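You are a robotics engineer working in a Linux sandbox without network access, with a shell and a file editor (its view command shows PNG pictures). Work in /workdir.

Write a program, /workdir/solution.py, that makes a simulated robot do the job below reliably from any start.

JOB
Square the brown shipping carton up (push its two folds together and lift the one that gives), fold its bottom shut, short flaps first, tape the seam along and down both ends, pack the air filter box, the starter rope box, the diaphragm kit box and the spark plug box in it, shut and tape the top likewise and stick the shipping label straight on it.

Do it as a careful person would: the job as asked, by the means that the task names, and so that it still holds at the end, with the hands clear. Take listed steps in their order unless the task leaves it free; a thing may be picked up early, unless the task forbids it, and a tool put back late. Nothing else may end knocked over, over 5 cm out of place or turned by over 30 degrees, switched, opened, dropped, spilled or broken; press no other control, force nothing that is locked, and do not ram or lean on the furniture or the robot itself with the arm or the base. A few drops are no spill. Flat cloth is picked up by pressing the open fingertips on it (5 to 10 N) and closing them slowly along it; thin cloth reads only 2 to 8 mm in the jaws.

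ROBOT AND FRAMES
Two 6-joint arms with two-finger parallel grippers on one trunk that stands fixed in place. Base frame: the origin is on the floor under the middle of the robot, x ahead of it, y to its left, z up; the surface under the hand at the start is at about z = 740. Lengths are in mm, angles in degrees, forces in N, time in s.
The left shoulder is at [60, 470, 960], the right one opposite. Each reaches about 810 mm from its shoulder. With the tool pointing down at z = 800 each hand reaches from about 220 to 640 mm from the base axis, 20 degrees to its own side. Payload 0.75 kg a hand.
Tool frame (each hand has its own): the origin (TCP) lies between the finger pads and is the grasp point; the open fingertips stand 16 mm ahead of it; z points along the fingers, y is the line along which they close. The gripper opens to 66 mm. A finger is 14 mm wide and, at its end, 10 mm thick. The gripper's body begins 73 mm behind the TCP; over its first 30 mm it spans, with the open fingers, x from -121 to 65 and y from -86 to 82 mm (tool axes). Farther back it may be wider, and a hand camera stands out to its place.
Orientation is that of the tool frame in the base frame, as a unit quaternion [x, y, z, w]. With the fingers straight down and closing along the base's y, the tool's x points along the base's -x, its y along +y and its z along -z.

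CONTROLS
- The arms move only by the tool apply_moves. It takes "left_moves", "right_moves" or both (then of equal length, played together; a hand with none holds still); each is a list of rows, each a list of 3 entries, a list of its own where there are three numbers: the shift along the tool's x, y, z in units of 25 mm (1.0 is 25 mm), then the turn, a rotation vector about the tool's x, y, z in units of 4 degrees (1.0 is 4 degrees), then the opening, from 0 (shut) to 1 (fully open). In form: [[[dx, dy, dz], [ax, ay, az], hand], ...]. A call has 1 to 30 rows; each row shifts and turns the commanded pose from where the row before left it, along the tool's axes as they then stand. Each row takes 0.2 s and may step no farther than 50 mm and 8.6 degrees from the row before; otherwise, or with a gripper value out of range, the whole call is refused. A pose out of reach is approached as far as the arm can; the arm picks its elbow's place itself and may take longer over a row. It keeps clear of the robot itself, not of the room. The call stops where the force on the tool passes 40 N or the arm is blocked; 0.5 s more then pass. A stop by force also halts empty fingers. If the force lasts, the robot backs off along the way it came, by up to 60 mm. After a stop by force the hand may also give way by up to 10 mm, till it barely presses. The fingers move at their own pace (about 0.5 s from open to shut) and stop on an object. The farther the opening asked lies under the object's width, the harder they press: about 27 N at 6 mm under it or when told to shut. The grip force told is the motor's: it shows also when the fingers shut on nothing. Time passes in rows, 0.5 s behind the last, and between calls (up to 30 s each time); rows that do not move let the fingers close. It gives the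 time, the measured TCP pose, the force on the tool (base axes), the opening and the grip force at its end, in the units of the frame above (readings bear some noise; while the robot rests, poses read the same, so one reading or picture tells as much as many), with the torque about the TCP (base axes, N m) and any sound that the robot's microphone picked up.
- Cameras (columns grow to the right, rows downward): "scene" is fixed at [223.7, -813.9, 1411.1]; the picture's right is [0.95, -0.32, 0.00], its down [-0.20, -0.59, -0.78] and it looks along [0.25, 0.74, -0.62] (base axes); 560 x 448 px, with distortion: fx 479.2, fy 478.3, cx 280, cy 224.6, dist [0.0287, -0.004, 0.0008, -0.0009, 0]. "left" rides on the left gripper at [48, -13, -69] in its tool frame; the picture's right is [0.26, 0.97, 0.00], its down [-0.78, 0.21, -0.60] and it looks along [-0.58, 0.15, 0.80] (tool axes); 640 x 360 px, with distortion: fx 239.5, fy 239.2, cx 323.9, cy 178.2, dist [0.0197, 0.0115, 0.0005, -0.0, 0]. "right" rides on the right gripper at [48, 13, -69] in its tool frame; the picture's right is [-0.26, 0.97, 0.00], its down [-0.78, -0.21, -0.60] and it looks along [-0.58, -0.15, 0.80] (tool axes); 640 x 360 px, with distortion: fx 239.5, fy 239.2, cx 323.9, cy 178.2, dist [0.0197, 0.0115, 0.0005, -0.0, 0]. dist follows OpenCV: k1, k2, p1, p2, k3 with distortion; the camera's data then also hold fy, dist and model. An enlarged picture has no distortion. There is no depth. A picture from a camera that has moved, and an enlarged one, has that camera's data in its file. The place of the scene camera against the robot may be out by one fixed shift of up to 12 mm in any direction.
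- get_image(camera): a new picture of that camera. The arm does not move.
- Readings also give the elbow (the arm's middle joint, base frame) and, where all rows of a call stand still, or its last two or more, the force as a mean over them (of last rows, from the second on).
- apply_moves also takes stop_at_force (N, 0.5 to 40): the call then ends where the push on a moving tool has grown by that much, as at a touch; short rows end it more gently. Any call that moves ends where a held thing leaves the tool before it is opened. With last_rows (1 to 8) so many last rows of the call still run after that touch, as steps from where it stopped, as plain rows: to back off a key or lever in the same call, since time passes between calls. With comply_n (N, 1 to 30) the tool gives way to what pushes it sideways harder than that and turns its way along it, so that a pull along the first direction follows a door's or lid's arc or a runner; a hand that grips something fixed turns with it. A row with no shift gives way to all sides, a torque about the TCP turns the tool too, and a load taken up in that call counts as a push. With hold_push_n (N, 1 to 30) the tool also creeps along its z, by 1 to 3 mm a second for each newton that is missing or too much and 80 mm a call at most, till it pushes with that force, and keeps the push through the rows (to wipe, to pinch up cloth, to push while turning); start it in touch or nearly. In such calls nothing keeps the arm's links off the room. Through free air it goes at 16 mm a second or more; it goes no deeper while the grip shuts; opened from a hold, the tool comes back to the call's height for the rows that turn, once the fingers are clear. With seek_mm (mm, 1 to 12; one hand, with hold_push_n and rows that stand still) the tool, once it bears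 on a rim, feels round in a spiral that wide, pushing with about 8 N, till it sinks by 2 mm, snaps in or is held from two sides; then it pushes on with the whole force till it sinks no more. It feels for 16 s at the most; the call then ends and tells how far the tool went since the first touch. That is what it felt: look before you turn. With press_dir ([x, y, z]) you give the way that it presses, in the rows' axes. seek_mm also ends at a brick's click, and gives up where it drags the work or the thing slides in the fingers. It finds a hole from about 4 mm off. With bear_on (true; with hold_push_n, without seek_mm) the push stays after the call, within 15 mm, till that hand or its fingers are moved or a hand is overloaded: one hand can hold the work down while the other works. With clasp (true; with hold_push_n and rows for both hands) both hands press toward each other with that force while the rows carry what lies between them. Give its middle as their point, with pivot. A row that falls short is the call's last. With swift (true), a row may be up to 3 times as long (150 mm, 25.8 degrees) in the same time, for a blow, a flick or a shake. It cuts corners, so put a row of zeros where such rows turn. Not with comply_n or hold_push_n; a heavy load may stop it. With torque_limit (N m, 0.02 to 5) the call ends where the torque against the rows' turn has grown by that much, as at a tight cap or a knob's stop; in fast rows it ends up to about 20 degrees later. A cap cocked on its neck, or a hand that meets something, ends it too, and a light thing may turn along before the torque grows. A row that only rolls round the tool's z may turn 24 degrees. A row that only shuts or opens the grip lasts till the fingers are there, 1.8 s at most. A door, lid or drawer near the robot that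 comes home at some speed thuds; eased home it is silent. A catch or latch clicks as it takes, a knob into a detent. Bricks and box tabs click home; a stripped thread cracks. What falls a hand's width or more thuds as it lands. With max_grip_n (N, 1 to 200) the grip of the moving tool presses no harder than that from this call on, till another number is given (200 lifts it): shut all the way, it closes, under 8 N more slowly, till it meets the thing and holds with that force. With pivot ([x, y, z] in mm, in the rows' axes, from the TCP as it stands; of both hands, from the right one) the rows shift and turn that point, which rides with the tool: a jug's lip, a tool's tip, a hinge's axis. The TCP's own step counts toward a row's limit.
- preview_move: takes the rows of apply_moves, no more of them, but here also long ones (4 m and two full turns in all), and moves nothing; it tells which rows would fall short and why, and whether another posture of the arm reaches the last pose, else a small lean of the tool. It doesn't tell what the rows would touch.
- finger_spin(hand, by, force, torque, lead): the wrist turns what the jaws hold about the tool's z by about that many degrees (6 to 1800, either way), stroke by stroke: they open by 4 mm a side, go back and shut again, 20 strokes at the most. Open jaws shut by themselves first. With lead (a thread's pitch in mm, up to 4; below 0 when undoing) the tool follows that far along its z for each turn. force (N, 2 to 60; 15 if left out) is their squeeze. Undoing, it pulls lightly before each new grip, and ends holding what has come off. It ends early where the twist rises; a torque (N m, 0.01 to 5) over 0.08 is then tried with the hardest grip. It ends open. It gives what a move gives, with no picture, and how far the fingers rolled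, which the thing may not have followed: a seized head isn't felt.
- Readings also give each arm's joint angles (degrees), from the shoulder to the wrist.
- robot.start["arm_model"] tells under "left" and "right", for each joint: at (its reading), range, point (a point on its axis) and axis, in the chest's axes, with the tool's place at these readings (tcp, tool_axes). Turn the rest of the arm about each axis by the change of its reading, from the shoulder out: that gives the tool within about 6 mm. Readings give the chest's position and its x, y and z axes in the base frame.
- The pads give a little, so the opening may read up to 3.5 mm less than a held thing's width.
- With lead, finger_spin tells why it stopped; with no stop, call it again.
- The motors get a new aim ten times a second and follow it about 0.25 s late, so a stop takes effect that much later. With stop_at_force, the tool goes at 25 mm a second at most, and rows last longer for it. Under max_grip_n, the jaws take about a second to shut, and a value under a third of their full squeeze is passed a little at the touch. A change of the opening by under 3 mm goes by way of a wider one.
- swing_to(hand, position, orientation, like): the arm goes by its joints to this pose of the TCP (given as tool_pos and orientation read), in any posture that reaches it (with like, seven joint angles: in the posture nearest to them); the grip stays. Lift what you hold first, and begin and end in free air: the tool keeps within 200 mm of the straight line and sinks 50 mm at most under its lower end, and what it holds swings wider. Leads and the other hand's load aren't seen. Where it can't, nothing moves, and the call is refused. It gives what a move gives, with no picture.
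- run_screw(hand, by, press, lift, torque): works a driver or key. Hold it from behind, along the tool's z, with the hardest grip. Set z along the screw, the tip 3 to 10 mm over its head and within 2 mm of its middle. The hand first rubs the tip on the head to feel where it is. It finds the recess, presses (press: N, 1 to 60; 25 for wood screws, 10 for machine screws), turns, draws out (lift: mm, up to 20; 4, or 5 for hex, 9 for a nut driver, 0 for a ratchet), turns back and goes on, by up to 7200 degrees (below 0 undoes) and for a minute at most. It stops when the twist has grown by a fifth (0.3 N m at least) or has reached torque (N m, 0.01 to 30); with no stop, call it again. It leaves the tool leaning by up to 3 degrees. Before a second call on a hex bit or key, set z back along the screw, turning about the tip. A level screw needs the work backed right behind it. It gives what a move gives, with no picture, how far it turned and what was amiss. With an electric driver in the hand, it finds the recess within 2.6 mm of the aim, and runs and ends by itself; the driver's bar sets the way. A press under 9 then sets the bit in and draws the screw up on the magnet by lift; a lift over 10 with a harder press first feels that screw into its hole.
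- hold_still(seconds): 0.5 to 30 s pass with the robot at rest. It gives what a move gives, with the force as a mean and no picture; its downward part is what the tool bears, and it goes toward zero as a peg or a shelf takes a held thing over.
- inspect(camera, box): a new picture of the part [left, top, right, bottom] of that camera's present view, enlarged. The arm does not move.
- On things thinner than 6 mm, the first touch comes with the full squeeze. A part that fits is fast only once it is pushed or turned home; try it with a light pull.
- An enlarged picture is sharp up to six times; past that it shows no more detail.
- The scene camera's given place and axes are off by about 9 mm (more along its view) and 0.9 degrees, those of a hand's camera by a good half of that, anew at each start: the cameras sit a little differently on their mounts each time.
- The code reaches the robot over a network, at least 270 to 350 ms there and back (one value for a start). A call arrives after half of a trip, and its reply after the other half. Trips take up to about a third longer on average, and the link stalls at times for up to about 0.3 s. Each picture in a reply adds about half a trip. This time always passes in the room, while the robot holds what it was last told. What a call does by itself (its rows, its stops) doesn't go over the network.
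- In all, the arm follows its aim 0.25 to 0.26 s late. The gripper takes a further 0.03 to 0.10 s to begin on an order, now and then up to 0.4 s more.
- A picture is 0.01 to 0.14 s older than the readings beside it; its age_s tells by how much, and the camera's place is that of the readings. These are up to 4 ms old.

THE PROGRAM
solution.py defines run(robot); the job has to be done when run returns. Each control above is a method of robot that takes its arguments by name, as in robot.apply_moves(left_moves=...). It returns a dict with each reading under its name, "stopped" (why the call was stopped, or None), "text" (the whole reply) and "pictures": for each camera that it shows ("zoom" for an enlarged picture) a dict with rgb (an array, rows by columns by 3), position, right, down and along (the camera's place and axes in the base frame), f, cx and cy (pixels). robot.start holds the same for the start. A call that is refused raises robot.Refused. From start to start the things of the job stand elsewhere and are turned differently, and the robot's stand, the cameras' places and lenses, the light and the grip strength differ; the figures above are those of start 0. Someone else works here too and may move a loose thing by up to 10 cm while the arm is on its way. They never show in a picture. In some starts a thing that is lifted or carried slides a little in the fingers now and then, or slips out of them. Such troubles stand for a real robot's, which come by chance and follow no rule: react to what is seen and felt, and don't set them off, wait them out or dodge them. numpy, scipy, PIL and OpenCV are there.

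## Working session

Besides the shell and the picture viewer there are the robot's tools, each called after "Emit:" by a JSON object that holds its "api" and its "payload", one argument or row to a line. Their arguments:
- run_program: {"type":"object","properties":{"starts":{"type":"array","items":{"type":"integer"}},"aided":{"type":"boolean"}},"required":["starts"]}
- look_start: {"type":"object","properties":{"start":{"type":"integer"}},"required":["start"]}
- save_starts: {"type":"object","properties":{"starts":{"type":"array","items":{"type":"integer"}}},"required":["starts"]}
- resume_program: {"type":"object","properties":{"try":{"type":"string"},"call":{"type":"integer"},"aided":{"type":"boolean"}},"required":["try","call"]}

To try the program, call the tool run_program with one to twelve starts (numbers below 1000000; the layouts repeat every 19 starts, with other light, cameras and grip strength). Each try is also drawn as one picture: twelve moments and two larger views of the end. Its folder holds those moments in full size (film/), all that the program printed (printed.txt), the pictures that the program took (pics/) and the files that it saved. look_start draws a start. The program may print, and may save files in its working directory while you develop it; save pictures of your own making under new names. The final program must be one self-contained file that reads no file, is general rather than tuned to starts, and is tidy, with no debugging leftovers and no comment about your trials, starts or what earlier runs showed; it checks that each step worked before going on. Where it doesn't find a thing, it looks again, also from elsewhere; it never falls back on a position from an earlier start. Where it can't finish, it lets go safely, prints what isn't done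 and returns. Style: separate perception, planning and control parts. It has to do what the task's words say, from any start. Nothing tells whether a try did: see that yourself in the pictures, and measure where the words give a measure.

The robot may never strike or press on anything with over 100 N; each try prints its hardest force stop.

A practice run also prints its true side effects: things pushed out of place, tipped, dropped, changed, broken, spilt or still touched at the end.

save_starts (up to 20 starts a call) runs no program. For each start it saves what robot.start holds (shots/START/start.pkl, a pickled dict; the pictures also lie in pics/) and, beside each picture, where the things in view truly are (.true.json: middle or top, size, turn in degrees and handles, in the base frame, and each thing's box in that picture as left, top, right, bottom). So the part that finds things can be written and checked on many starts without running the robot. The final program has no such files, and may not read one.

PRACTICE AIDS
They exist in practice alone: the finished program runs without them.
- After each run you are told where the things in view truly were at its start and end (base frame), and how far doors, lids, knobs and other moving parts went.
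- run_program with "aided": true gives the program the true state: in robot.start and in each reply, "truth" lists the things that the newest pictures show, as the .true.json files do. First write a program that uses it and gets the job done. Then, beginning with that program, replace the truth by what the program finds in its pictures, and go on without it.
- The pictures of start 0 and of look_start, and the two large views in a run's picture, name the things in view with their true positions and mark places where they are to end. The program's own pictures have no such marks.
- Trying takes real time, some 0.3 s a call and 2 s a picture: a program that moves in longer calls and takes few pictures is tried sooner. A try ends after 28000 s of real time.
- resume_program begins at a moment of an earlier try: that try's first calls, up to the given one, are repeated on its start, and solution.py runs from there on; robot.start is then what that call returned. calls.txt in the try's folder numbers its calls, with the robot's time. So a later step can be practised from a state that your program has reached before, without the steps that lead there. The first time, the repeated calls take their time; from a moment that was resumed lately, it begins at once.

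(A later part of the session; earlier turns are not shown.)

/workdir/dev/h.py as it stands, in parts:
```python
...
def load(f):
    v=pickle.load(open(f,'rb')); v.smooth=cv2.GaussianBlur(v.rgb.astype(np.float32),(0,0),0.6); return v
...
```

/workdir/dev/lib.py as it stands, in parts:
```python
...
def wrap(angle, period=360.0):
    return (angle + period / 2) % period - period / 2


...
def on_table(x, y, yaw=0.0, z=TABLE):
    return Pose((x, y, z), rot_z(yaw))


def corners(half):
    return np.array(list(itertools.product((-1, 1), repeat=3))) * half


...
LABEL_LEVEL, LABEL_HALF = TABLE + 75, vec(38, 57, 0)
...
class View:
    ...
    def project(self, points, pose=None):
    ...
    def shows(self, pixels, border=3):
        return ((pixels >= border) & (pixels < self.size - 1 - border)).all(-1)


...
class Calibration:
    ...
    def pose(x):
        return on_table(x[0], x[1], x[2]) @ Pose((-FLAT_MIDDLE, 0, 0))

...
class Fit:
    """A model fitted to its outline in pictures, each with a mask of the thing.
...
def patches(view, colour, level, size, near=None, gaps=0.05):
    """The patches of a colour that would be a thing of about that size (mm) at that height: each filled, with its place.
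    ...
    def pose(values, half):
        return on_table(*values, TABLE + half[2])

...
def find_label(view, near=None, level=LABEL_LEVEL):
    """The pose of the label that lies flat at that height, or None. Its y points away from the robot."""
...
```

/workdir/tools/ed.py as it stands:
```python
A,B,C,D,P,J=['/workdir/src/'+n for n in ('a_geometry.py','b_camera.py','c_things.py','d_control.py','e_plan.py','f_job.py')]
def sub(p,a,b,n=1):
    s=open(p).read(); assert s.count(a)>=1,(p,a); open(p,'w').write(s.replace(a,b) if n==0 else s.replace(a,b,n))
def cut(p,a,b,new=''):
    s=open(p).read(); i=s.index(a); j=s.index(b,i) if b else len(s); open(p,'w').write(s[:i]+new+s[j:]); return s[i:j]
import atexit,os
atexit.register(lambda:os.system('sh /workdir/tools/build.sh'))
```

```bash
cd /workdir; cat src/d_control.py; cat solution.py
```

```text
# ======================================================================================
# Control
# ======================================================================================

# The joints' stiffness (N m a degree), their friction (degrees), and the sag and added friction
# (degrees) that come with each metre of the arm's overhang.
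STIFFNESS = vec(1.3, 4.6, 4.8, 0.65, 1.5, 0.15)
FRICTION = vec(0.17, 0.12, 0.34, 0.2, 0.22, 0.19)
SAG, LOAD_FRICTION = vec(0, 1.22, 0.85, 2.72, 1.35, 0), vec(0, 0.77, 0.24, 0, 0, 0)
SHOULDER, ELBOW, WRIST = 1, 2, 4
ARM_WEIGHT, SHOULDER_TORQUE, MOST_STRAIN = 10.5, 15.0, 0.975
ROW_STEP, ROW_TURN, ROWS_PER_CALL = 49.0, 8.4, 30


class Stopped(Failure):
    """The robot ended a move early."""


class Arm:
    """One arm: takes true poses and turns them into rows for the robot."""

    def __init__(self, hand, start):
        self.hand, self.calibration = hand, Calibration(hand)
        self.update(start)
        self.ordered = self.read          # the pose that the robot has been told
        self.aim = self.joints.copy()     # the true joint angles that are wanted
        self.lean = np.zeros(6)           # the share of each joint's friction that the order makes up for
        self.trim = np.zeros(6)           # what the order adds for sag that the model misses
        self.contact = TIP * UP           # the point, in tool axes, with which it pushes
        self.push = np.zeros(3)           # the force with which it pushes there
        self.weight = None                # a held thing's centre of mass in tool axes, and its weight
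        self.load = ()                    # points on the held thing, in tool axes
        self.opening = min(self.width, FULL_OPENING)

    def update(self, reply):
        def value(name):
            return reply[f"{self.hand}_{name}"]

        self.read = Pose(value("tool_pos"), Rotation.from_quat(value("orientation")).as_matrix())
        self.joints = np.delete(np.array(value("joint angles"), float), 2)
        self.force = np.array(reply.get(f"{self.hand}_mean force", value("contact_force")), float)
        self.width, self.squeeze = float(value("width")), float(value("finger_force"))

    def set_calibration(self, calibration):
        self.aim = self.aim + calibration.joint_zero - self.calibration.joint_zero
        self.calibration = calibration

    def pose_at(self, q):
        return forward(self.hand, q).shifted(self.calibration.base_shift)

    @property
    def pose(self):
        """Where the tool truly is."""
        return self.calibration.tool(self.read, self.joints)

    @property
    def touch(self):
        """Where the point with which it pushes truly is."""
        return self.pose @ self.contact

    @property
    def goal(self):
        """Where the tool is wanted."""
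        return self.pose_at(self.aim)

    def solve(self, pose, near=None, room=1.5):
        """True joint angles for a true pose, or None."""
        near = self.aim if near is None else near
        found = [q for q in postures(self.hand, pose.shifted(-self.calibration.base_shift))
                 if joint_room(q - self.calibration.joint_zero) >= room]
        return min(found, key=lambda q: np.abs(q - near)[3:].sum(), default=None)

    def trace(self, path, near=None, room=1.5, partly=False):
        """Joint angles along a path of poses. Where a pose is out of reach or the wrist would flip,
        it gives None, or with partly it stays at the last pose that it reaches."""
        track = [self.aim if near is None else near]
        for pose in path:
            q = self.solve(pose, track[-1], room)
            if q is None or np.abs(q - track[-1]).max() > 70:
                return (track + track[-1:] * len(path))[1:len(path) + 1] if partly else None
            track.append(q)
        return track[1:]

    def burden(self, q):
        """For each joint, the arm's own overhang (m) and the torque that a held thing asks."""
        elbow, wrist, tool = arm_points(self.hand, q)
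        overhang = sum(joint_torques(self.hand, q, point, weight * UP) * (np.arange(6) < count)
                       for point, weight, count in ((elbow, 0.8, 2), (wrist, 1.0, 3), (tool.pos, 0.7, 6)))
        middle, weight = self.weight or (np.zeros(3), 0.0)
        return overhang, joint_torques(self.hand, q, tool @ middle, weight * UP)

    def strain(self, q):
        """The torque that the shoulder bears, as a part of the most that it can lift."""
        overhang, held = self.burden(q)
        return -(ARM_WEIGHT * overhang[SHOULDER] + held[SHOULDER]) / SHOULDER_TORQUE

    def order_for(self, q, last):
        """The pose to order so that the joints, with their sag and friction, go from last to q."""
        self.lean = np.where(np.abs(q - last) > 0.1, np.sign(q - last), self.lean)
        self.aim = q
        overhang, held = self.burden(q)
        motors = q - self.calibration.joint_zero + self.trim + SAG * overhang
        motors += self.lean * (FRICTION + LOAD_FRICTION * np.abs(overhang))
        motors += (held + joint_torques(self.hand, q, forward(self.hand, q) @ self.contact, self.push)) / STIFFNESS
        return forward(self.hand, np.clip(motors, JOINT_RANGE[:, 0] + 0.3, JOINT_RANGE[:, 1] - 0.3))

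    def rows_needed(self, start, goal):
        """A strained shoulder and a nearly straight elbow can only move slowly."""
        return max((start[SHOULDER] - goal[SHOULDER]) / (1.0 if self.strain(start) > 0.9 else 6.0),
                   abs(goal[ELBOW] - start[ELBOW]) / np.interp(start[ELBOW], (40, 90), (2.5, 9.0)))

    def row_to(self, pose):
        step = self.ordered.inv() @ pose
        self.ordered = pose
        return [(step.pos / 25).tolist(), (rotvec_of(step.rot) / 4).tolist(), float(np.clip(self.opening / FULL_OPENING, 0, 1))]

    @property
    def stand(self):
        """The true joint angles."""
        q = self.solve(self.pose, self.joints, room=-30)
        return self.joints + self.calibration.joint_zero if q is None else q


class Rig:
    """Both arms, the cameras and the microphone."""

    def __init__(self, robot):
        self.robot = robot
        self.arms = {hand: Arm(hand, robot.start) for hand in HANDS}
        self.left, self.right = self.arms["left"], self.arms["right"]
        self.reply, self.sounds = robot.start, []

    def take(self, reply):
        self.reply = reply
        for arm in self.arms.values():
            arm.update(reply)
        for sounds in re.findall(r"^heard: (.*)$", reply["text"], re.MULTILINE):
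            self.sounds += re.findall(r"\w+", sounds)
        return reply

    def play(self, tracks, openings=None, pushes=None, **options):
        """Runs joint tracks together, each with its pushes; all three go by hand.

        A stop also slackens the other arm, so that is told its order again. After a stop by
        force of an arm that is stretched out, where friction reads as force, it goes on.
        """
        for hand, opening in (openings or {}).items():
            self.arms[hand].opening = opening
        count = max(len(track) for track in tracks.values())
        stations = [{self.arms[hand]: (track[min(k, len(track) - 1)], pushes[hand][k] if pushes else np.zeros(3))
                     for hand, track in tracks.items()} for k in range(count)]
        for _ in range(4):
            stopped, reached = self.send(stations, options)
            if not stopped:
                return
            stations = stations[reached:]
            for arm in self.arms.values():
                if arm.hand not in tracks:
                    self.send([{arm: (arm.aim, arm.push)}], {})
            if "passed its limit" not in stopped or all(arm.aim[ELBOW] > 80 for arm in stations[0]):
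                break
        raise Stopped(stopped)

    def send(self, stations, options):
        """Sends the rows for the stations. Gives the reason of a stop, or None, and the station it was bound for."""
        arms = list(stations[0])
        orders, bound_for = {arm: [arm.ordered] for arm in arms}, [0]
        last = {arm: arm.aim if arm.push.any() else arm.stand for arm in arms}
        for k, station in enumerate(stations):
            ends, parts = {}, 1
            for arm, (q, push) in station.items():
                slow, arm.push = arm.rows_needed(arm.aim, q), push
                ends[arm] = arm.order_for(q, last[arm])
                last[arm] = np.where(np.abs(q - last[arm]) > 0.1, q, last[arm])
                parts = max(parts, int(max(slow, *np.divide(orders[arm][-1].gap(ends[arm]), (ROW_STEP, ROW_TURN)))) + 1)
            bound_for += [k] * parts
            for arm in arms:
                orders[arm] += [orders[arm][-1].toward(ends[arm], part / parts) for part in range(1, parts + 1)]
        for first in range(0, len(bound_for) - 1, ROWS_PER_CALL):
            moves = {f"{arm.hand}_moves": [arm.row_to(pose) for pose in orders[arm][first + 1:first + 1 + ROWS_PER_CALL]]
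                     for arm in arms}
            try:
                reply = self.take(self.robot.apply_moves(**moves, **options))
            except self.robot.Refused as refusal:
                for arm in arms:
                    arm.ordered, arm.aim = orders[arm][first], arm.stand
                raise Stopped(str(refusal)) from None
            stopped = reply["stopped"] or next((f"{key}: {reply[key]}" for key in reply if "out of reach" in key), None)
            if stopped:
                row = re.search(r"row (\d+)", stopped)
                k = min(first + (int(row.group(1)) if row else ROWS_PER_CALL), len(bound_for) - 1)
                for arm in self.arms.values():
                    arm.ordered = arm.read if "measured one" in stopped else orders[arm][k] if arm in arms else arm.ordered
                for arm in arms:
                    arm.aim, arm.push = arm.stand, np.zeros(3)
                return stopped, bound_for[k]
        return None, len(stations)

    def swing(self, hand, q):
        """A short move by the joints, through free air. It tells the order outright, where rows only tell changes.

        The robot refuses some poses, so it offers others near it.
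        """
        arm, nudges = self.arms[hand], (np.zeros(6), vec(0, 0, -3, 0, 0, 0), vec(2, 0, 0, 9, 0, -9), vec(-2, -2, 0, -9, 0, 9))
        for goal in (q + size * nudge for size in (1, 2) for nudge in nudges):
            order = arm.order_for(goal, arm.stand)
            with contextlib.suppress(self.robot.Refused):
                reply = self.take(self.robot.swing_to(hand=hand, position=order.pos.tolist(), like=np.insert(goal, 2, 0).tolist(),
                                                      orientation=Rotation.from_matrix(order.rot).as_quat().tolist()))
                arm.ordered = order
                if reply["stopped"]:
                    arm.ordered, arm.aim = arm.read, arm.stand
                    raise Stopped(reply["stopped"])
                return
        arm.aim = arm.stand
        self.play({hand: [q]})

    def travel(self, hand, track, opening=None):
        """Runs a joint track through free air. Rows cannot steer a nearly straight wrist, so it swings across there."""
        openings = None if opening is None else {hand: opening}
        stretches = [(straight, list(part)) for straight, part in itertools.groupby(track, key=lambda q: abs(q[WRIST]) < 13)]
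        for k, (straight, part) in enumerate(stretches):
            if not straight:
                self.play({hand: part}, openings)
            else:
                for q in part[5:-2:6] + [stretches[k + 1][1][0] if k + 1 < len(stretches) else part[-1]]:
                    self.swing(hand, q)
        if stretches[-1][0]:
            self.play({hand: track[-1:]}, openings)

    def move(self, step=20.0, turn=6.0, openings=None, partly=False, **stations):
        """Moves the named hands together along straight lines through their stations.

        A station is a pose, or a pose and the force with which the hand pushes there.
        """
        keys = {hand: [(self.arms[hand].goal, self.arms[hand].push)] +
                [key if isinstance(key, tuple) else (key, np.zeros(3)) for key in stations[hand]] for hand in stations}
        paths, pushes = {hand: [] for hand in keys}, {hand: [] for hand in keys}
        for k in range(1, len(next(iter(keys.values())))):
            count = max(len(line(keys[hand][k - 1][0], keys[hand][k][0], step=step, turn=turn)) for hand in keys)
            for hand in keys:
                (start, before), (end, after) = keys[hand][k - 1:k + 1]
                paths[hand] += [start.toward(end, part / count) for part in range(1, count + 1)]
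                pushes[hand] += list(np.linspace(before, after, count + 1)[1:])
        tracks = {hand: self.arms[hand].trace(path, partly=partly) for hand, path in paths.items()}
        for hand, track in tracks.items():
            if track is None:
                raise Failure(f"the {hand} hand cannot reach along its way to {paths[hand][-1].pos.round()}")
        self.play(tracks, openings, pushes)

    def grip(self, hand, opening, rows=4, **options):
        """Opens or shuts the fingers and gives their opening."""
        arm = self.arms[hand]
        self.play({hand: [arm.aim] * rows}, {hand: opening}, {hand: [arm.push] * rows}, **options)
        return arm.width

    def settle(self, *hands, within=1.5, tries=3):
        """In free air, trims the orders till the tools are where they are wanted."""
        for _ in range(tries):
            off = [self.arms[h] for h in hands if max(np.divide(self.arms[h].pose.gap(self.arms[h].goal), (1, 0.5))) > within]
            if not off:
                return
            for arm in off:
                arm.trim = arm.trim + 0.6 * np.clip(arm.aim - arm.stand, -3, 3)
            self.play({arm.hand: [arm.aim] for arm in off})

    def wait(self, seconds):
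        self.take(self.robot.hold_still(seconds=seconds))

    def look(self, hand):
        """A new picture of the hand's camera, with its calibrated pose."""
        view, arm = View(self.robot.get_image(camera=hand)["pictures"][hand]), self.arms[hand]
        view.hand, view.read, view.joints, view.tool, view.opening = hand, arm.read, arm.joints, arm.pose, arm.width
        view.pose = arm.calibration.camera(view.told, arm.read, arm.joints)
        return view
import sys; sys.path.insert(0,'/workdir/dev')
from full import *
class Stop(BaseException): pass
def snd(rig): return ''.join(x.split(':')[-1][0] for x in heard(rig).replace(', ',' ').split()).replace('s','S') or '-'
class X_(Dev):
    def clear_boxes(s):
        super().clear_boxes()
    def tape_right_end(s,skew):
        rig=s.rig; at=s.carton.standing
        V=[(-52,'st'),(-40,'st'),(-52,'dab'),(-25,'dab'),(-40,'std'),(-25,'pry'),(-60,'st'),(-25,'std'),(-40,'dab')]
        k=START%3*3; V=V[k:]+V[:k]
        rig.robot.get_image(camera='scene'); print('tilt',rig.robot.truth['red tape gun']['tilt'],'skew',skew)
        for tilt,mode in V:
            try:
                def ok(k):
                    Q=[rig.right.solve(s.rolling(x,z,tilt,k)[0],TAPING_START,3) for x,z in((ROLLER_SIDE+18,10),(ROLLER_SIDE-12,10),(ROLLER_SIDE-5,70))]
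                    return all(q is not None and q[3]<-90 for q in Q)
                sk=next(k for k in range(0,-25,-1) if ok(k))
                key=functools.partial(s.rolling,tilt=tilt,skew=sk); low=14
                rig.move(right=[key(ROLLER_SIDE+18,low)],partly=True); rig.settle('right'); w=rig.right.width; heard(rig)
                def st(): return f'x{s.roller[0]-ROLLER_SIDE:.0f}p{rig.right.width-w:.1f}{snd(rig)}'
                def tr():
                    rig.robot.get_image(camera='scene'); r,t,k=true_gun(rig,at); return f"T({r[0]:.0f},{r[2]:.0f},t{t:.0f},{rig.robot.truth['red tape gun']['tilt']})"
                o=[]; f=6; wall=ROLLER_SIDE; mv=lambda *k,step=5: rig.move(right=list(k),step=step,partly=True)
                if mode=='st':
                    mv(key(ROLLER_SIDE,low))
                    for f in (3,4,5,6,7,8):
                        mv(key(ROLLER_SIDE,low,push=-f*X)); o+=[f'{f}:'+st()]
                        if 'r' in o[-1]: break
                    o+=[tr()]
                elif mode=='dab':
                    for z in (low,low+15,low+30):
                        mv(key(ROLLER_SIDE+3,z),key(ROLLER_SIDE,z,push=-7*X)); o+=[st()]
                        if z<low+30: mv(key(ROLLER_SIDE+3,z))
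                    o+=[tr()]; low+=30
                else:
                    mv(key(ROLLER_SIDE,low),key(ROLLER_SIDE,low,push=-f*X)); o+=[st()]
                    if mode=='pry':
                        for wall in (ROLLER_SIDE-10,ROLLER_SIDE-20):
                            low+=5; mv(key(wall,low,push=-f*X)); o+=[st()]
                    o+=[tr()]
                press=-f*X; lag=lambda: (6+(-tilt-25)/9)*max(rig.right.width-w,0)
                mv(key(wall,low,push=press),key(wall,LID-10+lag(),push=press),step=6); o+=['up',st(),tr()]
                edge=LID+lag()
                mv(key(wall,edge,push=press),key(ROLLER_SIDE-4,edge+14,push=press/2),s.rolling(END-12,ROLLER_LID+6,-8,sk/2)); o+=['over',snd(rig)]
                mv(s.rolling(END-14,ROLLER_LID-3,-8,sk/2),s.rolling(END-18,ROLLER_LID-3,-8,sk/2,-SEAM_FORCE*UP),step=6); o+=['lid',snd(rig)]
                top=s.roller[2]; mv(s.rolling(END-50,top,-8,sk/2,-SEAM_FORCE*UP),step=8); o+=[snd(rig)]
                print(tilt,mode,sk,*o)
                mv(s.rolling(END-50,top,-8,sk/2),s.rolling(END-40,top+20,-8,sk/2),s.rolling(ROLLER_SIDE+18,top+10,-15,sk),step=10)
            except (Failure,StopIteration) as e: print(tilt,'fail',e)
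        raise Stop
def run(robot):
    try: drive(robot,cls=X_)
    except Stop: pass
```

```bash
cd /workdir; sed -n 1,92p src/e_plan.py; sed -n 1,186p src/f_job.py
```

```text
# ======================================================================================
# Planning: free space and routes
# ======================================================================================

def tip_at(point, axes):
    """The tool pose whose fingertips' middle is at that point."""
    return Pose(point, axes).advanced(-TIP)


def leaning(way, lean, x):
    """Tool axes that point down and lean by so much toward that level way."""
    return axes_from(way * sind(lean) - UP * cosd(lean), x=x)


def gripper_points(opening):
    """Points on the gripper's outside, in tool axes, the fingertips' eight first."""
    fingers = np.stack([finger_points(opening, side) for side in (1, -1)], 1).reshape(-1, 3)
    rail = [(x, y, z) for x in (-23, 23) for y in (-84, -42, 0, 42, 84) for z in (-73, -98)]
    cameras = ([(68, y, z) for y in (-30, 0, 30) for z in (-66, -95)] +
               [(x, y, z) for x in (-70, -121) for y in (-22, 22) for z in (-100, -145)])
    return np.concatenate([fingers, rail, cameras])


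def arm_balls(hand, q, opening, load=()):
    """Balls that stand for the arm, its gripper and the points (in tool axes) of what it holds."""
    elbow, wrist, tool = arm_points(hand, q)
    points = tool @ np.concatenate([gripper_points(opening), np.reshape(load, (-1, 3))])
    links = np.concatenate([np.linspace(tool @ vec(0, 0, -115), wrist, 4), np.linspace(wrist, elbow, 9)[1:],
                            np.linspace(elbow, shoulder(hand), 8)[1:]])
    return np.concatenate([points, links]), np.r_[np.zeros(len(points)), np.full(len(links), 40.0)]


def trunk_room(arm, q):
    """How far the hand is from where the robot, going by its readings, stops it near its plate and its arms' stands."""
    points, radii = (part[:-13] for part in arm_balls(arm.hand, q - arm.calibration.joint_zero, FULL_OPENING))
    x, y, z = points.T
    over = np.array([(x - 177, z - 828), (np.hypot(x - 60, np.abs(y) - 470) - 101, z - 906)])
    return (np.linalg.norm(np.maximum(over, 0), axis=1) + np.minimum(over.max(1), 0) - 0.85 * radii).min() - 12


class Space:
    """What the arms must keep clear of: the table, blocks (each a pose and half sizes) and each other."""

    def __init__(self, blocks, arms=()):
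        self.middles = np.array([pose.pos for pose, _ in blocks]).reshape(-1, 1, 3)
        self.axes = np.array([pose.rot for pose, _ in blocks]).reshape(-1, 3, 3)
        self.halves = np.array([half for _, half in blocks]).reshape(-1, 1, 3)
        self.arms = {arm.hand: arm_balls(arm.hand, arm.aim, arm.opening, arm.load) for arm in arms}

    def distances(self, points):
        """Each point's distance from each block."""
        over = np.abs((points - self.middles) @ self.axes) - self.halves
        return np.linalg.norm(np.maximum(over, 0), axis=2) + np.minimum(over.max(2), 0)

    def off(self, points):
        """Each point's distance from the nearest block."""
        return self.distances(points).min(0, initial=500.0)

    def lets_pass(self, before, after, margin):
        """Whether points that have moved keep the margin from each block, or at least what they had of it."""
        return (self.distances(after).min(1) > np.minimum(self.distances(before).min(1) - 2, margin)).all()

    def clearance(self, arm, q, opening=None, table=True):
        """The arm's least distance from anything."""
        points, radii = arm_balls(arm.hand, q, arm.opening if opening is None else opening, arm.load)
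        least = (np.minimum(self.off(points), points[:, 2] - TABLE if table else np.inf) - radii).min()
        for hand, (others, other_radii) in self.arms.items():
            if hand != arm.hand:
                least = min(least, (cdist(points, others) - radii[:, None] - other_radii).min() - 25)
        return min(least, trunk_room(arm, q))


def lifted(arm, q, by):
    """The posture with the tool straight over its place, by so much or as far as it goes."""
    for _ in range(int(by // 30)):
        higher = arm.solve(arm.pose_at(q).shifted(30 * UP), q)
        if higher is None or np.abs(higher - q).max() > 20:
            break
        q = higher
    return q


# What is kept clear of before the table has been seen: all that is low, and all that is far.
UNSEEN = [(Pose((600, 0, TABLE)), vec(400, 900, 85)), (Pose((880, 0, TABLE)), vec(190, 900, 270))]


def rest_posture(hand):
    return inverse(hand, Pose((340, 480 * SIDE[hand], 1040), POINTING_DOWN))




# ======================================================================================
# The job: getting about and looking
# ======================================================================================

class NoWay(Failure):
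    """No route was found, and nothing has moved."""


# Fits to a picture that shows too little raise the last two.
MISHAPS = (Failure, ValueError, cv2.error)


class Bench:
    """What is known of the things on the table, and how the hands get about and look at them."""

    def __init__(self, rig):
        self.rig = rig
        self.table = self.bare = self.flat = self.carton = self.gun = self.label = None
        self.views, self.board, self.boxes, self.tumbled, self.guesses = [], [], {}, set(), []

    def blocks(self, *without):
        """Blocks for all things but the named ones."""
        blocks = {name: [box] for name, box in self.boxes.items()}
        blocks["board"] = self.board if self.table else UNSEEN
        if self.flat:
            blocks["flat"] = [(self.flat @ FLAT_BLOCK[0], FLAT_BLOCK[1])]
        if self.carton:
            blocks["carton"] = list(self.carton.panels().values())
        blocks["gun"] = self.gun_blocks()
        if self.label:
            blocks["feeder"] = [(self.label @ Pose(FEEDER), FEEDER_HALF), (self.label, LABEL_HALF)]
        return [block for name in blocks if name not in without for block in blocks[name]]

    def gun_blocks(self):
        return [(self.gun @ pose, half) for pose, half in GUN_BLOCKS] if self.gun else []

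    def space(self, *without, arms=False):
        return Space(self.blocks(*without), self.rig.arms.values() if arms else ())

    def go(self, hand, goal, opening=None, like=UPRIGHT_WRIST):
        """Takes a hand through free space to a pose or a posture."""
        arm = self.rig.arms[hand]
        posture = arm.solve(goal, like) if isinstance(goal, Pose) else goal
        if posture is None:
            raise Failure(f"the {hand} hand cannot reach {goal.pos.round()}")
        track = route(arm, posture, self.space(arms=True), opening=max(arm.opening, opening or 0))
        if track is None:
            raise NoWay(f"the {hand} hand has no free way to {arm.pose_at(posture).pos.round()}")
        arm.trim = np.zeros(6)
        self.rig.travel(hand, track, opening)

    def rest(self, *hands):
        for hand in hands:
            if np.abs(self.rig.arms[hand].aim - rest_posture(hand)).max() > 5:
                self.go(hand, rest_posture(hand))

    def look_at(self, hand, target, distance, dip=55, turn=0):
        """The hand's picture of the target; None if it holds something, or has no free place to take it from."""
        arm, azimuth = self.rig.arms[hand], bearing(target - shoulder(hand)) + turn
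        if len(arm.load):
            return None
        for posture in itertools.islice(viewpoints(arm, target, distance, azimuth, dip, self.space(arms=True)), 0, 9, 4):
            with contextlib.suppress(NoWay):
                self.go(hand, posture, FULL_OPENING)
                return self.rig.look(hand)
        return None

    def search(self, what, find, targets, hands, distance):
        """Looks at the targets from one place after another, till find makes something of a picture."""
        for (dip, turn, farther), target, hand in itertools.product(VIEWPOINTS, targets, hands):
            view = self.look_at(hand, target, farther * distance, dip, turn)
            found = view and find(view)
            if found:
                return found
        raise Failure(f"{what} was not found")

    def calibrate_arms(self):
        """Finds the flat carton, and from many pictures of it how the arms and cameras truly lie."""
        rig, views = self.rig, []
        self.rest(*HANDS)
        flat = self.search("the flat carton", find_flat, [vec(400, -70, TABLE)], ("right", "left"), 420)
        self.rest("left")
        for hand in ("right", "left"):
            for posture in calibration_postures(rig.arms[hand], flat @ (FLAT_MIDDLE, 0, 5)):
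                self.go(hand, posture)
                views.append(rig.look(hand))
            self.rest(hand)
        calibrations, flat, shares = calibrate(views, flat)
        if any(sum(share > 0.15 for view, share in zip(views, shares) if view.hand == hand) < 5 for hand in HANDS):
            raise Failure("the pictures of the flat carton do not agree")
        for hand in HANDS:
            rig.arms[hand].set_calibration(calibrations[hand])
        for view in views:
            view.pose = calibrations[view.hand].camera(view.told, view.read, view.joints)
        self.flat, self.views = flat, views

    def survey(self):
        """Finds the boxes, the label, the tape gun, the board and the bare table."""
        lefts = [vec(330, 450, TABLE), vec(480, 320, TABLE), vec(600, 80, TABLE)]
        rights = [vec(620, -200, TABLE), self.flat.pos + (70, -400, 0)]
        views = [self.look_at("left", target, 370, 62) for target in lefts]
        self.rest("left")
        views += [self.look_at("right", target, 370, 55) for target in rights]
        self.rest("right")
        views = [view for view in views if view]

        def nearest(find, place=lambda found: found.pos):
            """What find gives for the picture that was taken nearest to the thing."""
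            for pictures in (views, self.views):
                found = [(np.linalg.norm(place(thing) - view.pose.pos), thing) for view in pictures for thing in [find(view)] if thing]
                if found:
                    return min(found, key=lambda pair: pair[0])[1]
            return None

        self.label = nearest(find_label) or self.search("the label", find_label, rights, ("right",), 330)
        self.gun = nearest(find_gun) or self.search("the tape gun", find_gun, rights[::-1], ("right",), 330)
        for name in BOXES:
            find = functools.partial(find_box, name=name, others=self.gun_blocks())
            self.boxes[name] = nearest(find, lambda box: box[0].pos) or self.search(f"the {name}", find, lefts[::-1], ("left",), 300)
        self.table = TableMap(views + self.views)
        self.bare = self.table.usable(self.blocks("board", "gun", "feeder"))
        self.board = self.table.board(self.blocks("board"))

    def see_box(self, name, view=None):
        """Finds a box again near where it was. Given a picture, it looks elsewhere only if that shows it gone."""
        before, half = self.boxes[name]
        find = functools.partial(find_box, name=name, near=before.pos, tumbled=name in self.tumbled, others=self.gun_blocks())
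        found = view and find(view)
        if found or not view or gone_from(view, [before @ corners(half)]):
            pose, half = found or self.search(f"the {name}", find, [before.pos], ("left",), 260)
            self.boxes[name] = on_table(*pose.pos[:2], before.yaw + wrap(pose.yaw - before.yaw, 180), pose.pos[2]), half

    def see_flat(self):
        def find(view):
            rough = refine_flat([view], self.flat) or find_flat(view)
            return rough and refine_flat([view], rough)

        self.flat = self.search("the flat carton", find, [self.flat @ (FLAT_MIDDLE, 0, 0)], ("right", "left"), 380)

    def see_carton(self, hands=HANDS):
        """Finds the carton again, as it is thought to stand or in one of the other guesses, and gives the pictures."""
        views = []
        for dip, turn, farther in VIEWPOINTS[:3]:
            views += filter(None, [self.look_at(hand, self.carton.pose.pos, 370 * farther, dip - 12, turn) for hand in hands])
            found = views and find_carton(views, [self.carton, *self.guesses])
            if found:
                self.carton, self.guesses = found.reversed() if found.roll != -90 and found.pose.yaw > 0 else found, []
                return views
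        raise Failure("the carton was not found")

    def see_gun(self):
        self.gun = self.search("the tape gun", functools.partial(find_gun, near=self.gun), [self.gun.pos], ("right",), 270)

    def see_fallen_gun(self):
        """Looks about for the gun's red, and then finds its pose from afar and from near, each time in two pictures."""
        def spot(view):
            places = [place for place in red_places(view) if all(off_block(place, *box) > 30 for box in self.boxes.values())]
            return sorted(places, key=lambda place: np.linalg.norm(place - self.gun.pos))

        def find(view):
            views.append(view)
            return len(views) > 1 and find_fallen_gun(views[-2:], target)

        about = [vec(x, y, TABLE) for x, y in ((380, -600), (600, -620), (600, -350), (330, -300))]
        target = self.search("the tape gun", spot, [self.gun @ (HANDLE / 2), *about], ("right",), 400)[0]
        for distance in (380, 300):
            views = []
            self.gun = self.search("the tape gun", find, [target], ("right",), distance)
            target = self.gun @ (HANDLE / 2)

    def expect_carton(self, *hands):
        """Makes sure, from where the hands are, that the carton has not been moved."""
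        if any(gone_from(self.rig.look(hand), self.carton.parts()) for hand in hands):
            raise Failure("the carton is no longer where it was")


# ======================================================================================
# The job: its steps
# ======================================================================================

DRAG_FORCE, SLIDE_FORCE, CLASP_FORCE, FOLD_FORCE, HOLD_FORCE = 8.0, 6.0, 12.0, 5.0, 16.0
WALL_FORCE, SEAM_FORCE, DAB_FORCE = 6.0, 8.0, 6.0
GUN_WIDTH, PRY, LEAST_SLIP = 2 * HANDLE_HALF[1] + 2, 0.6, 14.0
```

```bash
cd /workdir; grep -n "def find_label" -A42 src/c_things.py; grep -n "^class Fit" -A95 src/b_camera.py; cat dev/full.py | head -120
```

```text
134:def find_label(view, near=None, level=LABEL_LEVEL):
135-    """The pose of the label that lies flat at that height, or None. Its y points away from the robot."""
136-    fits = []
137-    for blob, place in patches(view, "white", level, 93, near):
138-        fits += [Fit([(view, blob)], lambda values: [on_table(*values, level) @ corners(LABEL_HALF)[::2]],
139-                     (*place[:2], yaw), (30, 30, 40), (16, 6, 4), 2.5) for yaw in (-135, -90, -45, 0)]
140-    fit = best_fit(fits)
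141-    return fit and on_table(*fit.values[:2], wrap(fit.values[2] + 90, 180) - 90, level)
142-
143-
144-def gun_reds():
145-    """The gun's red parts: the rounded handle and the face of the hub."""
146-    handle = [(x * (HANDLE_HALF[0] - inset), y * width, z * height) for x, y, z in corners(np.ones(3))
147-              for inset, width, height in ((4, 11, 10), (4, 6, 15), (0, 7, 11))]
148-    hub = [(HUB_RADIUS * cosd(a), HUB_RADIUS * sind(a), 27) for a in range(0, 360, 15)]
149-    return HANDLE + handle, ROLL + hub
150-
151-
152-def find_gun(view, near=None):
153-    """The pose of the tape gun as it lies with its roll up, or None."""
154-    red, reds, fits = view.masks["red"], gun_reds(), []
155-    spine = HANDLE + np.linspace(-1, 1, 12)[:, None] * (55, 0, 0)
156-    for _, place in patches(view, "red", GUN_LEVEL + 27, 66, None if near is None else near @ ROLL):
157-        poses = [on_table(*place[:2], yaw, GUN_LEVEL) @ Pose(-ROLL) for yaw in range(-180, 180, 4)]
158-        covered = [(at_pixels(red, pixels) & view.shows(pixels)).mean() for pixels in (view.project(pose @ spine) for pose in poses)]
159-        start = poses[np.argmax(np.convolve(covered, (1, 2, 3, 2, 1), "same"))]
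160-        fits.append(Fit([(view, red)], lambda values: [on_table(*values, GUN_LEVEL) @ part for part in reds],
161-                        (*start.pos[:2], start.yaw), (30, 30, 20), (16, 8, 5), 3))
162-    fit = best_fit(fits, seen=0.55)
163-    return fit and on_table(*fit.values, GUN_LEVEL)
164-
165-
166-def find_fallen_gun(views, near):
167-    """The pose of the tape gun near that point, in any way that it can come to rest; or None."""
168-    (handle, hub), cover = gun_reds(), []
169-    roll = ROLL + [(ROLL_RADIUS * cosd(a), ROLL_RADIUS * sind(a), z) for a in range(0, 360, 30) for z in (-24, 24)]
170-    for view in views:
171-        red, hidden = view.masks["red"], view.masks["robot"]
172-        cover.append([worth[2::4, 2::4] for worth in (np.select((red, hidden), (2.0, 0.0), -2.0),
173-                                                      np.select((red, view.masks["table"], view.masks["carton"]), (-1.0, -2.0, 0.5)))])
174-
175-    def reds(gun, view):
176-        return [gun @ handle, gun @ hub] if (view.pose.pos - gun @ hub[0]) @ gun.rot[:, 2] > 20 else [gun @ handle]
"""dev driver: real perception, truth only for the log"""
from h import *
import h,traceback
def thing_err(T,n,P,per=180):
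    t=T.get(n)
    return '?' if t is None or P is None else f"{P.pos[0]-t['centre'][0]:.0f},{P.pos[1]-t['centre'][1]:.0f},{wrap(P.yaw-t['yaw'],per):.0f}"
class Dev(Job):
    def say(s,*a):
        rb=s.rig.robot
        with open('notes.txt','a') as f: print(f"[{rb.n} t{s.rig.reply['t']:.0f} c{time.process_time():.0f}]",*a,file=f)
    def truth(s,tag,look=True):
        rb=s.rig.robot
        if not rb.truth: return s.say(tag,s.carton and tell(s.carton),heard(s.rig))
        if look: rb.get_image(camera='scene')
        T=rb.truth; o=[]
        try:
            c=true_carton(s.rig,False)
            if s.carton: o+=['true',tell(c),'err',(s.carton.pose.pos-c.pose.pos).round(),round(wrap(s.carton.pose.yaw-c.pose.yaw),1)]
            elif s.flat: o+=['flat',c.front.pos[:2].round(),round(c.front.yaw),'c',round(c.corner),'err',(s.flat.pos-c.front.pos)[:2].round(),round(wrap(s.flat.yaw-c.front.yaw),1)]
        except Exception as e: o+=['no carton']
        s.say(tag,*o,heard(s.rig))
    def things(s,tag):
        T=s.rig.robot.truth
        s.say(tag,*[f"{n[:3]}{b[0].pos[:2].round().astype(int)}{b[0].yaw:.0f}({thing_err(T,n,b[0])})" for n,b in s.boxes.items()],'gun',thing_err(T,'red tape gun',s.gun,360),'label',thing_err(T,'shipping label',s.label))
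def wrapm(name,kind):
    def f(s,*a,**k):
        try: r=getattr(Job,name)(s,*a,**k)
        except Failure as e:
            s.say('FAIL in',name,e); raise
        tag=name+' '+' '.join(str(np.round(x)) if isinstance(x,(int,float,np.ndarray)) else x[:3] if isinstance(x,str) else '' for x in a[:4])
        if kind=='c': s.truth(tag)
        elif kind=='n': s.truth(tag,False)
        elif kind=='t': s.things(tag)
        elif kind=='r': s.say(tag,r)
        return r
    setattr(Dev,name,f)
for n in 'calibrate_arms slide_flat shut_short_flaps shut_long_flaps spread_long_flaps tape_seam lift_gun put_gun_down peel_label lay_label recover pack'.split(): wrapm(n,'c')
for n in 'see_carton see_flat carry check_label'.split(): wrapm(n,'n')
for n in 'survey see_box see_gun fetch_box put_box_down'.split(): wrapm(n,'t')
for n in 'press_folds lift_fold take_box gun_slip bare_stretches'.split(): wrapm(n,'r')
_look=Rig.look
def look(rig,hand):
    v=_look(rig,hand); os.makedirs('views',exist_ok=True); keep(f'views/{rig.robot.n:04d}',v,rig); return v
Rig.look=look
def _sfg(s):
    try: Job.see_fallen_gun(s)
    finally:
        t=s.rig.robot.truth.get('red tape gun'); s.say('fallen gun',s.gun.pos,'handle',s.gun@HANDLE,'hub',s.gun.rot[:,2],'true',t and (t['centre'],t['handles'],t['tilt']),heard(s.rig))
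Dev.see_fallen_gun=_sfg
def slim(v):
    v.__dict__.pop('masks',None); return v
def drive(robot,first=None,last=99,cls=Dev,before=None):
    rig,st=begin(robot,'*' if first is None else first); job=cls(rig); k0=0
    if st: vars(job).update(st['job']); k0=st.get('k',0)
    if before: before(job)
    steps=job.steps()
    for k in range(k0,min(last+1,len(steps))):
        job.say('==',k,steps[k][0])
        try: job.persist(steps[k][1])
        except Failure: print('NOT DONE from',k,steps[k][0]); break
        except Exception: print(traceback.format_exc()[-900:]); break
        state={a:b for a,b in vars(job).items() if a!='rig'}
        if k>0: state.pop('views',None)
        else: state['views']=[slim(v) for v in job.views]
        import io,contextlib
        with contextlib.redirect_stdout(io.StringIO()): checkpoint(rig,f's{k+1}',job=state,k=k+1)
        job.say('CK',f's{k+1}','call',rig.robot.n)
    else: print('steps done to',k)
    return job
def save_state(job,name,k):
    state={a:b for a,b in vars(job).items() if a not in('rig','views')}
    checkpoint(job.rig,name,job=state,k=k)
def true_gun(rig,at):
    """roller (x,y,z) and tilt in the standing carton's axes"""
    g=rig.robot.truth['red tape gun']; c=at.inv()@np.array(g['centre'],float); d=c-at.inv()@np.array(g['handles'][0],float)
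    tilt=np.degrees(np.arctan2(d[0],-d[2]))-bearing(-HANDLE); P=Pose(c,gun_at(0,0,tilt).rot); return P@ROLLER,tilt,np.degrees(np.arcsin(d[1]/94))
def watch(job):
    rig=job.rig; mv=rig.move
    def move(**k):
        mv(**k)
        if 'right' in k and job.gun_in_hand and abs(rig.right.pose.rot[2,2])<.6 and (job.carton.standing.inv()@rig.right.touch)[0]<0:
            rig.robot.get_image(camera='scene'); at=job.carton.standing
            try: ta=true_carton(rig,False).standing
            except Exception: ta=at
            r,t,sk=true_gun(rig,ta); G=at.inv()@rig.right.pose@job.gun_in_hand; b=G@ROLLER
            job.say(f"  roller true{r.round()} t{t:.0f} s{sk:.0f}{'' if 'red tape gun' in rig.robot.fresh else '?'} bel{b.round()} t{np.degrees(np.arctan2(G.rot[0,0],-G.rot[2,0])):.0f} w{rig.right.width}",heard(rig))
    rig.move=move
def unwatch(job): job.rig.__dict__.pop('move',None)
def ends(job,tag):
    at=job.carton.standing; rig=job.rig
    for hand in HANDS:
        p=at@vec(-SIDE[hand]*END,0,15); arm=rig.arms[hand]
        q=next(viewpoints(arm,p,230,bearing(SIDE[hand]*at.rot[:,0]),32,job.space(arms=True)),None)
        if q is None: continue
        try: job.go(hand,q,FULL_OPENING)
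        except Failure: continue
        v=rig.look(hand); c=np.clip(v.project(p),(110,62),(530,298))
        z=rig.robot.inspect(camera=hand,box=[int(c[0]-107),int(c[1]-60),int(c[0]+107),int(c[1]+60)])['pictures']['zoom']['rgb']
        cv2.imwrite(f'end_{tag}_{hand}.png',np.asarray(z)[::-1,::-1,::-1]); job.rest(hand)

class Probe(Dev):
    def tape_seam(s,bare):
        s.rig.robot.get_image(camera='scene'); s.rig.look('right'); watch(s)
        try: super().tape_seam(bare)
        finally: unwatch(s)
        s.rig.robot.get_image(camera='scene'); s.rig.look('right')
START=int(os.getcwd().split('start')[-1]) if 'start' in os.getcwd() else -1
```

```bash
cd /workdir; grep -n "class Fit" src/*; sed -n 1,133p src/c_things.py; ls runs | tail -40; sed -n 1,60p dev/h.py
```

```text
src/c_things.py:41:class Fit:


# ======================================================================================
# Perception: finding things by their outlines
# ======================================================================================

def outline_points(view, parts):
    """Points on the parts' joint outline, as blends of their corner points, with its outward normals."""
    points, blends, normals, first = np.concatenate(parts), [], [], 0
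    for part in parts:
        pixels = view.project(part)
        hull = cv2.convexHull(np.float32(pixels), returnPoints=False).ravel()
        for a, b in zip(hull, np.roll(hull, -1)):
            along = pixels[b] - pixels[a]
            count = min(int(np.linalg.norm(along) / 5 + 0.5), 24)
            for share in (np.arange(count) + 0.5) / max(count, 1):
                blends.append(np.bincount((first + a, first + b), (1 - share, share), len(points)))
                normal = unit((along[1], -along[0]))
                normals.append(normal * np.sign(normal @ (pixels[a] - pixels.mean(0))))
        first += len(part)
    blends, normals = np.reshape(blends, (-1, len(points))), np.reshape(normals, (-1, 2))
    pixels = view.project(blends @ points)
    outer = ~at_pixels(silhouette(view, parts), pixels + 3 * normals) | ~view.shows(pixels)
    return blends[outer], normals[outer]


def mask_edges(view, mask, pixels, normals, reach):
    """Where the mask ends near each pixel, along its normal; the colours place that to a part of a pixel."""
    steps = np.arange(-reach - 4, reach + 4.5)
    inside = at_pixels(mask, pixels[:, None] + steps[:, None] * normals[:, None]).astype(float)
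    fall = np.lib.stride_tricks.sliding_window_view(inside, 8, axis=1) @ np.repeat((0.25, -0.25), 4)
    places = steps[:fall.shape[1]] + 3.5
    best = (fall - 0.3 * np.abs(places) / reach).argmax(1)
    rough, fine = pixels + places[best, None] * normals, np.linspace(-3, 3, 13)
    colours = sample(view.smooth, rough[:, None] + fine[:, None] * normals[:, None])
    change = np.linalg.norm(np.diff(colours, axis=1), axis=2) ** 3 + 1e-6
    shift = change @ (fine[1:] - 0.25) / change.sum(1)
    return rough + shift[:, None] * normals, fall[np.arange(len(best)), best] > 0.7


class Fit:
    """A model fitted to its outline in pictures, each with a mask of the thing.

    The model gives the thing's convex parts for some values. "seen" is the share of the outline
    that the pictures show, "met" the share of that which the fit meets, and "doubt" how far
    each value may be off.
    """

    def __init__(self, sights, model, start, spread, reaches=(12, 5, 3), within=1.5, hidable=True):
        self.values = start = np.array(start, float)
        hidden = [grown(view.masks["robot"] & ~mask, 3) & hidable for view, mask in sights]
        for reach in reaches:
            parts, matches, shown, total = model(self.values), [], 0, 0
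            for (view, mask), robot in zip(sights, hidden):
                blends, normals = outline_points(view, parts)
                pixels = view.project(blends @ np.concatenate(parts))
                found, good = mask_edges(view, mask, pixels, normals, reach)
                clear = view.shows(pixels, 4) & ~at_pixels(robot, pixels)
                good &= clear & view.shows(found, 4) & ~at_pixels(robot, found)
                matches.append((view, blends[good], found[good], normals[good]))
                shown, total = shown + clear.sum(), total + len(clear)

            def misses(values):
                points = np.concatenate(model(values))
                return np.concatenate([((view.project(blends @ points) - found) * normals).sum(1) for view, blends, found, normals in matches])

            solution = least_squares(lambda values: np.r_[softened(misses(values), reach / 4), (values - start) / spread],
                                     self.values, x_scale=spread, max_nfev=6)
            self.values = solution.x
        self.seen, self.met = shown / max(total, 1), (np.abs(misses(self.values)) < within).sum() / max(shown, 1)
        self.doubt = 2 * np.sqrt(np.diag(np.linalg.inv(solution.jac.T @ solution.jac)))


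def filled(mask):
    hull = cv2.convexHull(np.int32(outline_of(mask)))
    return cv2.fillConvexPoly(np.zeros(mask.shape, np.uint8), hull, 1) > 0


def patches(view, colour, level, size, near=None, gaps=0.05):
    """The patches of a colour that would be a thing of about that size (mm) at that height: each filled, with its place.

    Gaps of up to twice that share of the size are bridged.
    """
    gaps = 1 + int(gaps * size * view.focal[0] / max(view.pose.pos[2] - level, 110))
    for blob in blobs(grown(grown(view.masks[colour], gaps), -gaps), 80)[:8]:
        blob = filled(blob)
        place = view.on_level(pixels_of(blob).mean(0), level)[0]
        span = np.sqrt(blob.sum()) * ((place - view.pose.pos) @ view.pose.rot[:, 2]) / view.focal[0]
        within = np.hypot(*(place - near)[:2]) < 170 if near is not None else 190 < place[0] < 800 and abs(place[1]) < 720
        if within and 0.5 * size < span < 1.9 * size:
            yield blob, place


def best_fit(fits, seen=0.6, met=0.7):
    return max((fit for fit in fits if fit.seen > seen and fit.met > met and fit.doubt[:3].max() < 6), key=lambda fit: fit.met, default=None)


def with_pale_print(view, blob):
    """A box's patch with the white band and the glare that belong to it."""
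    pale = view.masks["pale"] & grown(blob, int(np.sqrt(blob.sum()) / 2.5))
    return filled(blobs(grown(grown(blob | pale, 1), -1), 1)[0])


def find_box(view, name, near=None, tumbled=False, others=()):
    """A box on the table outside the other things' blocks, as its pose and half sizes, or None.

    One that has tumbled may lie on any face.
    """
    def pose(values, half):
        return on_table(*values, TABLE + half[2])

    flat, found = BOXES[name], []
    for patch, place in patches(view, BOX_COLOURS[name], TABLE + 1.3 * flat[2], 2 * np.sqrt(flat[0] * flat[1]), near, gaps=0.2):
        if any(off_block(place, *block) < 15 for block in others):
            continue
        for handicap, half in zip((0, 0.08, 0.08), (flat, flat[[0, 2, 1]], flat[[1, 2, 0]]) if tumbled else (flat,)):
            for blob in (with_pale_print(view, patch), patch):
                reach = np.sqrt(blob.sum()) / 5
                fit = best_fit([Fit([(view, blob)], lambda values: [pose(values, half) @ corners(half)], (*place[:2], yaw), (30, 30, 40),
                                    (max(reach, 8), max(reach / 2, 5), 4), 1 + reach / 12) for yaw in (0, 45, 90, 135)], seen=0.5, met=0.6)
                if fit:
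                    found.append((fit.met - handicap, (pose(fit.values, half), half)))
                    if fit.met > 0.85:
                        break
    return max(found, key=lambda pair: pair[0])[1] if found else None


def box_in_carton(view, name, carton):
    """Whether the view shows the box's colour inside the open carton."""
    inside = carton.standing @ (corners(vec(HALF_LENGTH, HALF_WIDTH, 0))[::2] + SHORT_HINGE * UP)
    return (view.masks[BOX_COLOURS[name]] & silhouette(view, [inside])).sum() > 150


069_start23
070_start19
070_start22
070_start23
070_start28
071_start41
071_start42
071_start47
071_start57
072_start45
072_start48
072_start54
072_start66
072_start74
072_start76
073_start57
073_start76
074_start57
074_start76
075_start54
075_start57
075_start66
075_start74
076_start57
076_start66
077_start48
077_start66
078_start57
078_start76
079_start100
079_start101
079_start103
079_start106
079_start107
079_start57
079_start66
079_start97
080_start57
080_start66
080_start76
"""development harness"""
import pickle,os,sys,time,glob
import numpy as np
np.set_printoptions(precision=1,suppress=True,linewidth=200)
import lib
from lib import *
DRY=False
class Counted:
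    def __init__(s,robot,n=0):
        s._r=robot; s.heard=[]; s.n=n; s.start=robot.start; s.Refused=robot.Refused; s.truth={}; s._t(robot.start); s.log=open('log.txt','a')
    def _t(s,r):
        for t in r.get('truth',[]) or []: s.truth[t['name'].replace('brown shipping carton ','').replace('brown shipping ','')]=t
        s.fresh={t['name'].replace('brown shipping carton ','').replace('brown shipping ','') for t in r.get('truth',[]) or []}
    def __getattr__(s,k):
        f=getattr(s._r,k)
        def g(**kw):
            s.n+=1
            try: r=f(**kw)
            except s.Refused as e:
                s.log.write(f"#{s.n} {k} REFUSED {e} {str(kw)[:300]}\n"); s.log.flush(); print('REFUSED',s.n,k,str(e)[:200]); raise
            s._t(r)
            if 'left_tool_pos' in r:
                o={a:b for a,b in kw.items() if not a.endswith('_moves')}
                s.log.write(f"#{s.n} {k} {o} rows={[len(kw[a]) for a in kw if a.endswith('_moves')]} t={r['t']} L{r['left_tool_pos']} F{r['left_contact_force']} w{r['left_width']} R{r['right_tool_pos']} F{r['right_contact_force']} w{r['right_width']} stop={r['stopped']} q{[round(a) for h in HANDS for a in np.delete(r[h+'_joint angles'],2)]} g{r['left_finger_force']},{r['right_finger_force']}\n")
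                extra=[l for l in r['text'].split('\n') if not l.startswith(('left_','right_','chest','t:','truth')) and l.strip() and 'joints allow' not in l]
                if any('out of reach' in l for l in extra): print('SHORT',s.n,[l for l in extra if 'out of reach' in l][0][-110:])
                s.heard+=[f'{s.n}:'+l[7:] for l in extra if l.startswith('heard')]
                if extra: s.log.write('   '+' | '.join(extra)[:600]+'\n')
            else: s.log.write(f"#{s.n} {k} {kw}\n")
            s.log.flush()
            return r
        return g
def checkpoint(rig,name,**state):
    rig.wait(0.5); rb=rig.robot; rig.robot=None; rep=rig.reply; rig.reply=None
    pickle.dump(dict(rig=rig,n=rb.n,t=rep['t'],state=state,truth=rb.truth),open(f'ck_{name}.pkl','wb')); rig.robot=rb; rig.reply=rep
    print('CK',name,os.path.basename(os.getcwd()),'call',rb.n,'t',rep['t'])
def begin(robot,name='*'):
    """fresh rig, or that of the checkpoint that matches the resumed moment"""
    if robot.start['t']<0.01: return Rig(Counted(robot)),None
    st=os.path.basename(os.getcwd()).split('_')[1]
    for f in sorted(glob.glob(f'/workdir/runs/*_{st}*/ck_{name}.pkl'),reverse=True):
        d=pickle.load(open(f,'rb'))
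        if abs(d['t']-robot.start['t'])<40 and all(np.abs(d['rig'].arms[h].read.pos-robot.start[h+'_tool_pos']).max()<4.0 for h in HANDS):
            rig=d['rig']
            for a in rig.arms.values():
                for k,v in vars(Arm(a.hand,robot.start)).items(): a.__dict__.setdefault(k,v)
                if a.push is None: a.push=np.zeros(3)
            rig.sounds=[]
            rig.robot=Counted(robot,d['n']); rig.robot.truth={**d['truth'],**rig.robot.truth}; rig.take(robot.start); print('resumed',f[14:]); return rig,d['state']
    raise SystemExit(f"no checkpoint at t={robot.start['t']}")
def keep(name,view,rig=None):
    sm=view.smooth; view.smooth=None; view.__dict__.pop("masks",None)
    if rig: view.truth={k:rig.robot.truth[k] for k in rig.robot.fresh}
    pickle.dump(view,open(name+'.view','wb')); view.smooth=sm; return view
def load(f):
    v=pickle.load(open(f,'rb')); v.smooth=cv2.GaussianBlur(v.rgb.astype(np.float32),(0,0),0.6); return v
def show(rig,tag='',hs=HANDS):
    for h in hs:
        a=rig.arms[h]; print(f"{tag} t={rig.reply['t']} {h[0]} p{a.pose.pos} d{a.pose.pos-a.goal.pos} r{rotvec_of(a.pose.rot@a.goal.rot.T)} F{a.force} w{a.width}",rig.reply['stopped'] or '')
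def angles(rig):
```

```bash
cd /workdir; cp -r src dev/src_bak_11; PYTHONPATH=tools python3 - <<'E'
from ed import *
sub(C,'''    """The pose of the label that lies flat at that height, or None. Its y points away from the robot."""
    fits = []
    for blob, place in patches(view, "white", level, 93, near):
        fits += [Fit([(view, blob)], lambda values: [on_table(*values, level) @ corners(LABEL_HALF)[::2]],
                     (*place[:2], yaw), (30, 30, 40), (16, 6, 4), 2.5) for yaw in (-135, -90, -45, 0)]
''','''    """The pose of the label that lies flat at that height, or None. Its y points away from the robot.

    In dim light its feeder is as dark as the robot, so it is also fitted as if nothing hid it.
    """
    fits = []
    for (blob, place), hidable in itertools.product(patches(view, "white", level, 93, near), (True, False)):
        fits += [Fit([(view, blob)], lambda values: [on_table(*values, level) @ corners(LABEL_HALF)[::2]],
                     (*place[:2], yaw), (30, 30, 40), (16, 6, 4), 2.5, hidable) for yaw in (-135, -90, -45, 0)]
''')
E
cd dev; cat > t_lab2.py <<'E'
from h import *
import sys,re
for run in sys.argv[1:]:
    out=[]
    for f in sorted(glob.glob(f'/workdir/runs/{run}/views/*.view')):
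        v=load(f)
        if v.hand!='right': continue
        t=getattr(v,'truth',{}).get('shipping label')
        if not t: continue
        c=np.array(t['centre'],float)
        if abs(c[2]-LABEL_LEVEL)>10: continue
        if np.linalg.norm(v.pose.pos-c)>330: continue
        if not v.shows(v.project(c[None]),60).all(): continue
        L=find_label(v,near=c)
        out.append(f"{f[-9:-5]}:"+('--' if not L else f"{L.pos[0]-c[0]:.0f},{L.pos[1]-c[1]:.0f},{wrap(L.yaw-t['yaw'],180):.0f}"))
    print(run,*out[-12:])
E
python3 t_lab2.py 079_start101 079_start100 079_start97 079_start107
```

```text
079_start101 0564:8,2,0 0566:8,1,0 0568:8,1,0 0570:8,2,0 0581:8,2,0 0583:9,2,-0 0585:8,2,0 0587:8,2,0 0598:8,1,0 0600:8,2,0 0602:8,2,0 0604:8,2,0
079_start100 0746:-7,1,1
079_start97 0049:2,7,2 0601:-- 0672:-- 0922:-- 0984:-- 0986:-- 0988:1,7,2
079_start107 0464:-- 0536:-6,3,-0
```

```bash
cd /workdir/dev; cat t_v.py; python3 t_v.py 07997:984,986,988,922
```

```text
from h import *
ims=[]
for a in sys.argv[1:]:
    r,ns=a.split(':'); d=glob.glob(f'../runs/{r[:3]}_start{r[3:]}')[0]
    for n in ns.split(','):
        v=load(f'{d}/views/{int(n):04d}.view'); im=v.rgb[...,::-1].copy(); cv2.putText(im,f'{r}:{n}',(5,25),0,.8,(255,255,0),2); ims.append(im)
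sheet(ims,3,(480,270))
```

View /workdir/dev/v/a.png

```text
The path /workdir/dev/v/a.png does not exist. Please provide a valid path.
```

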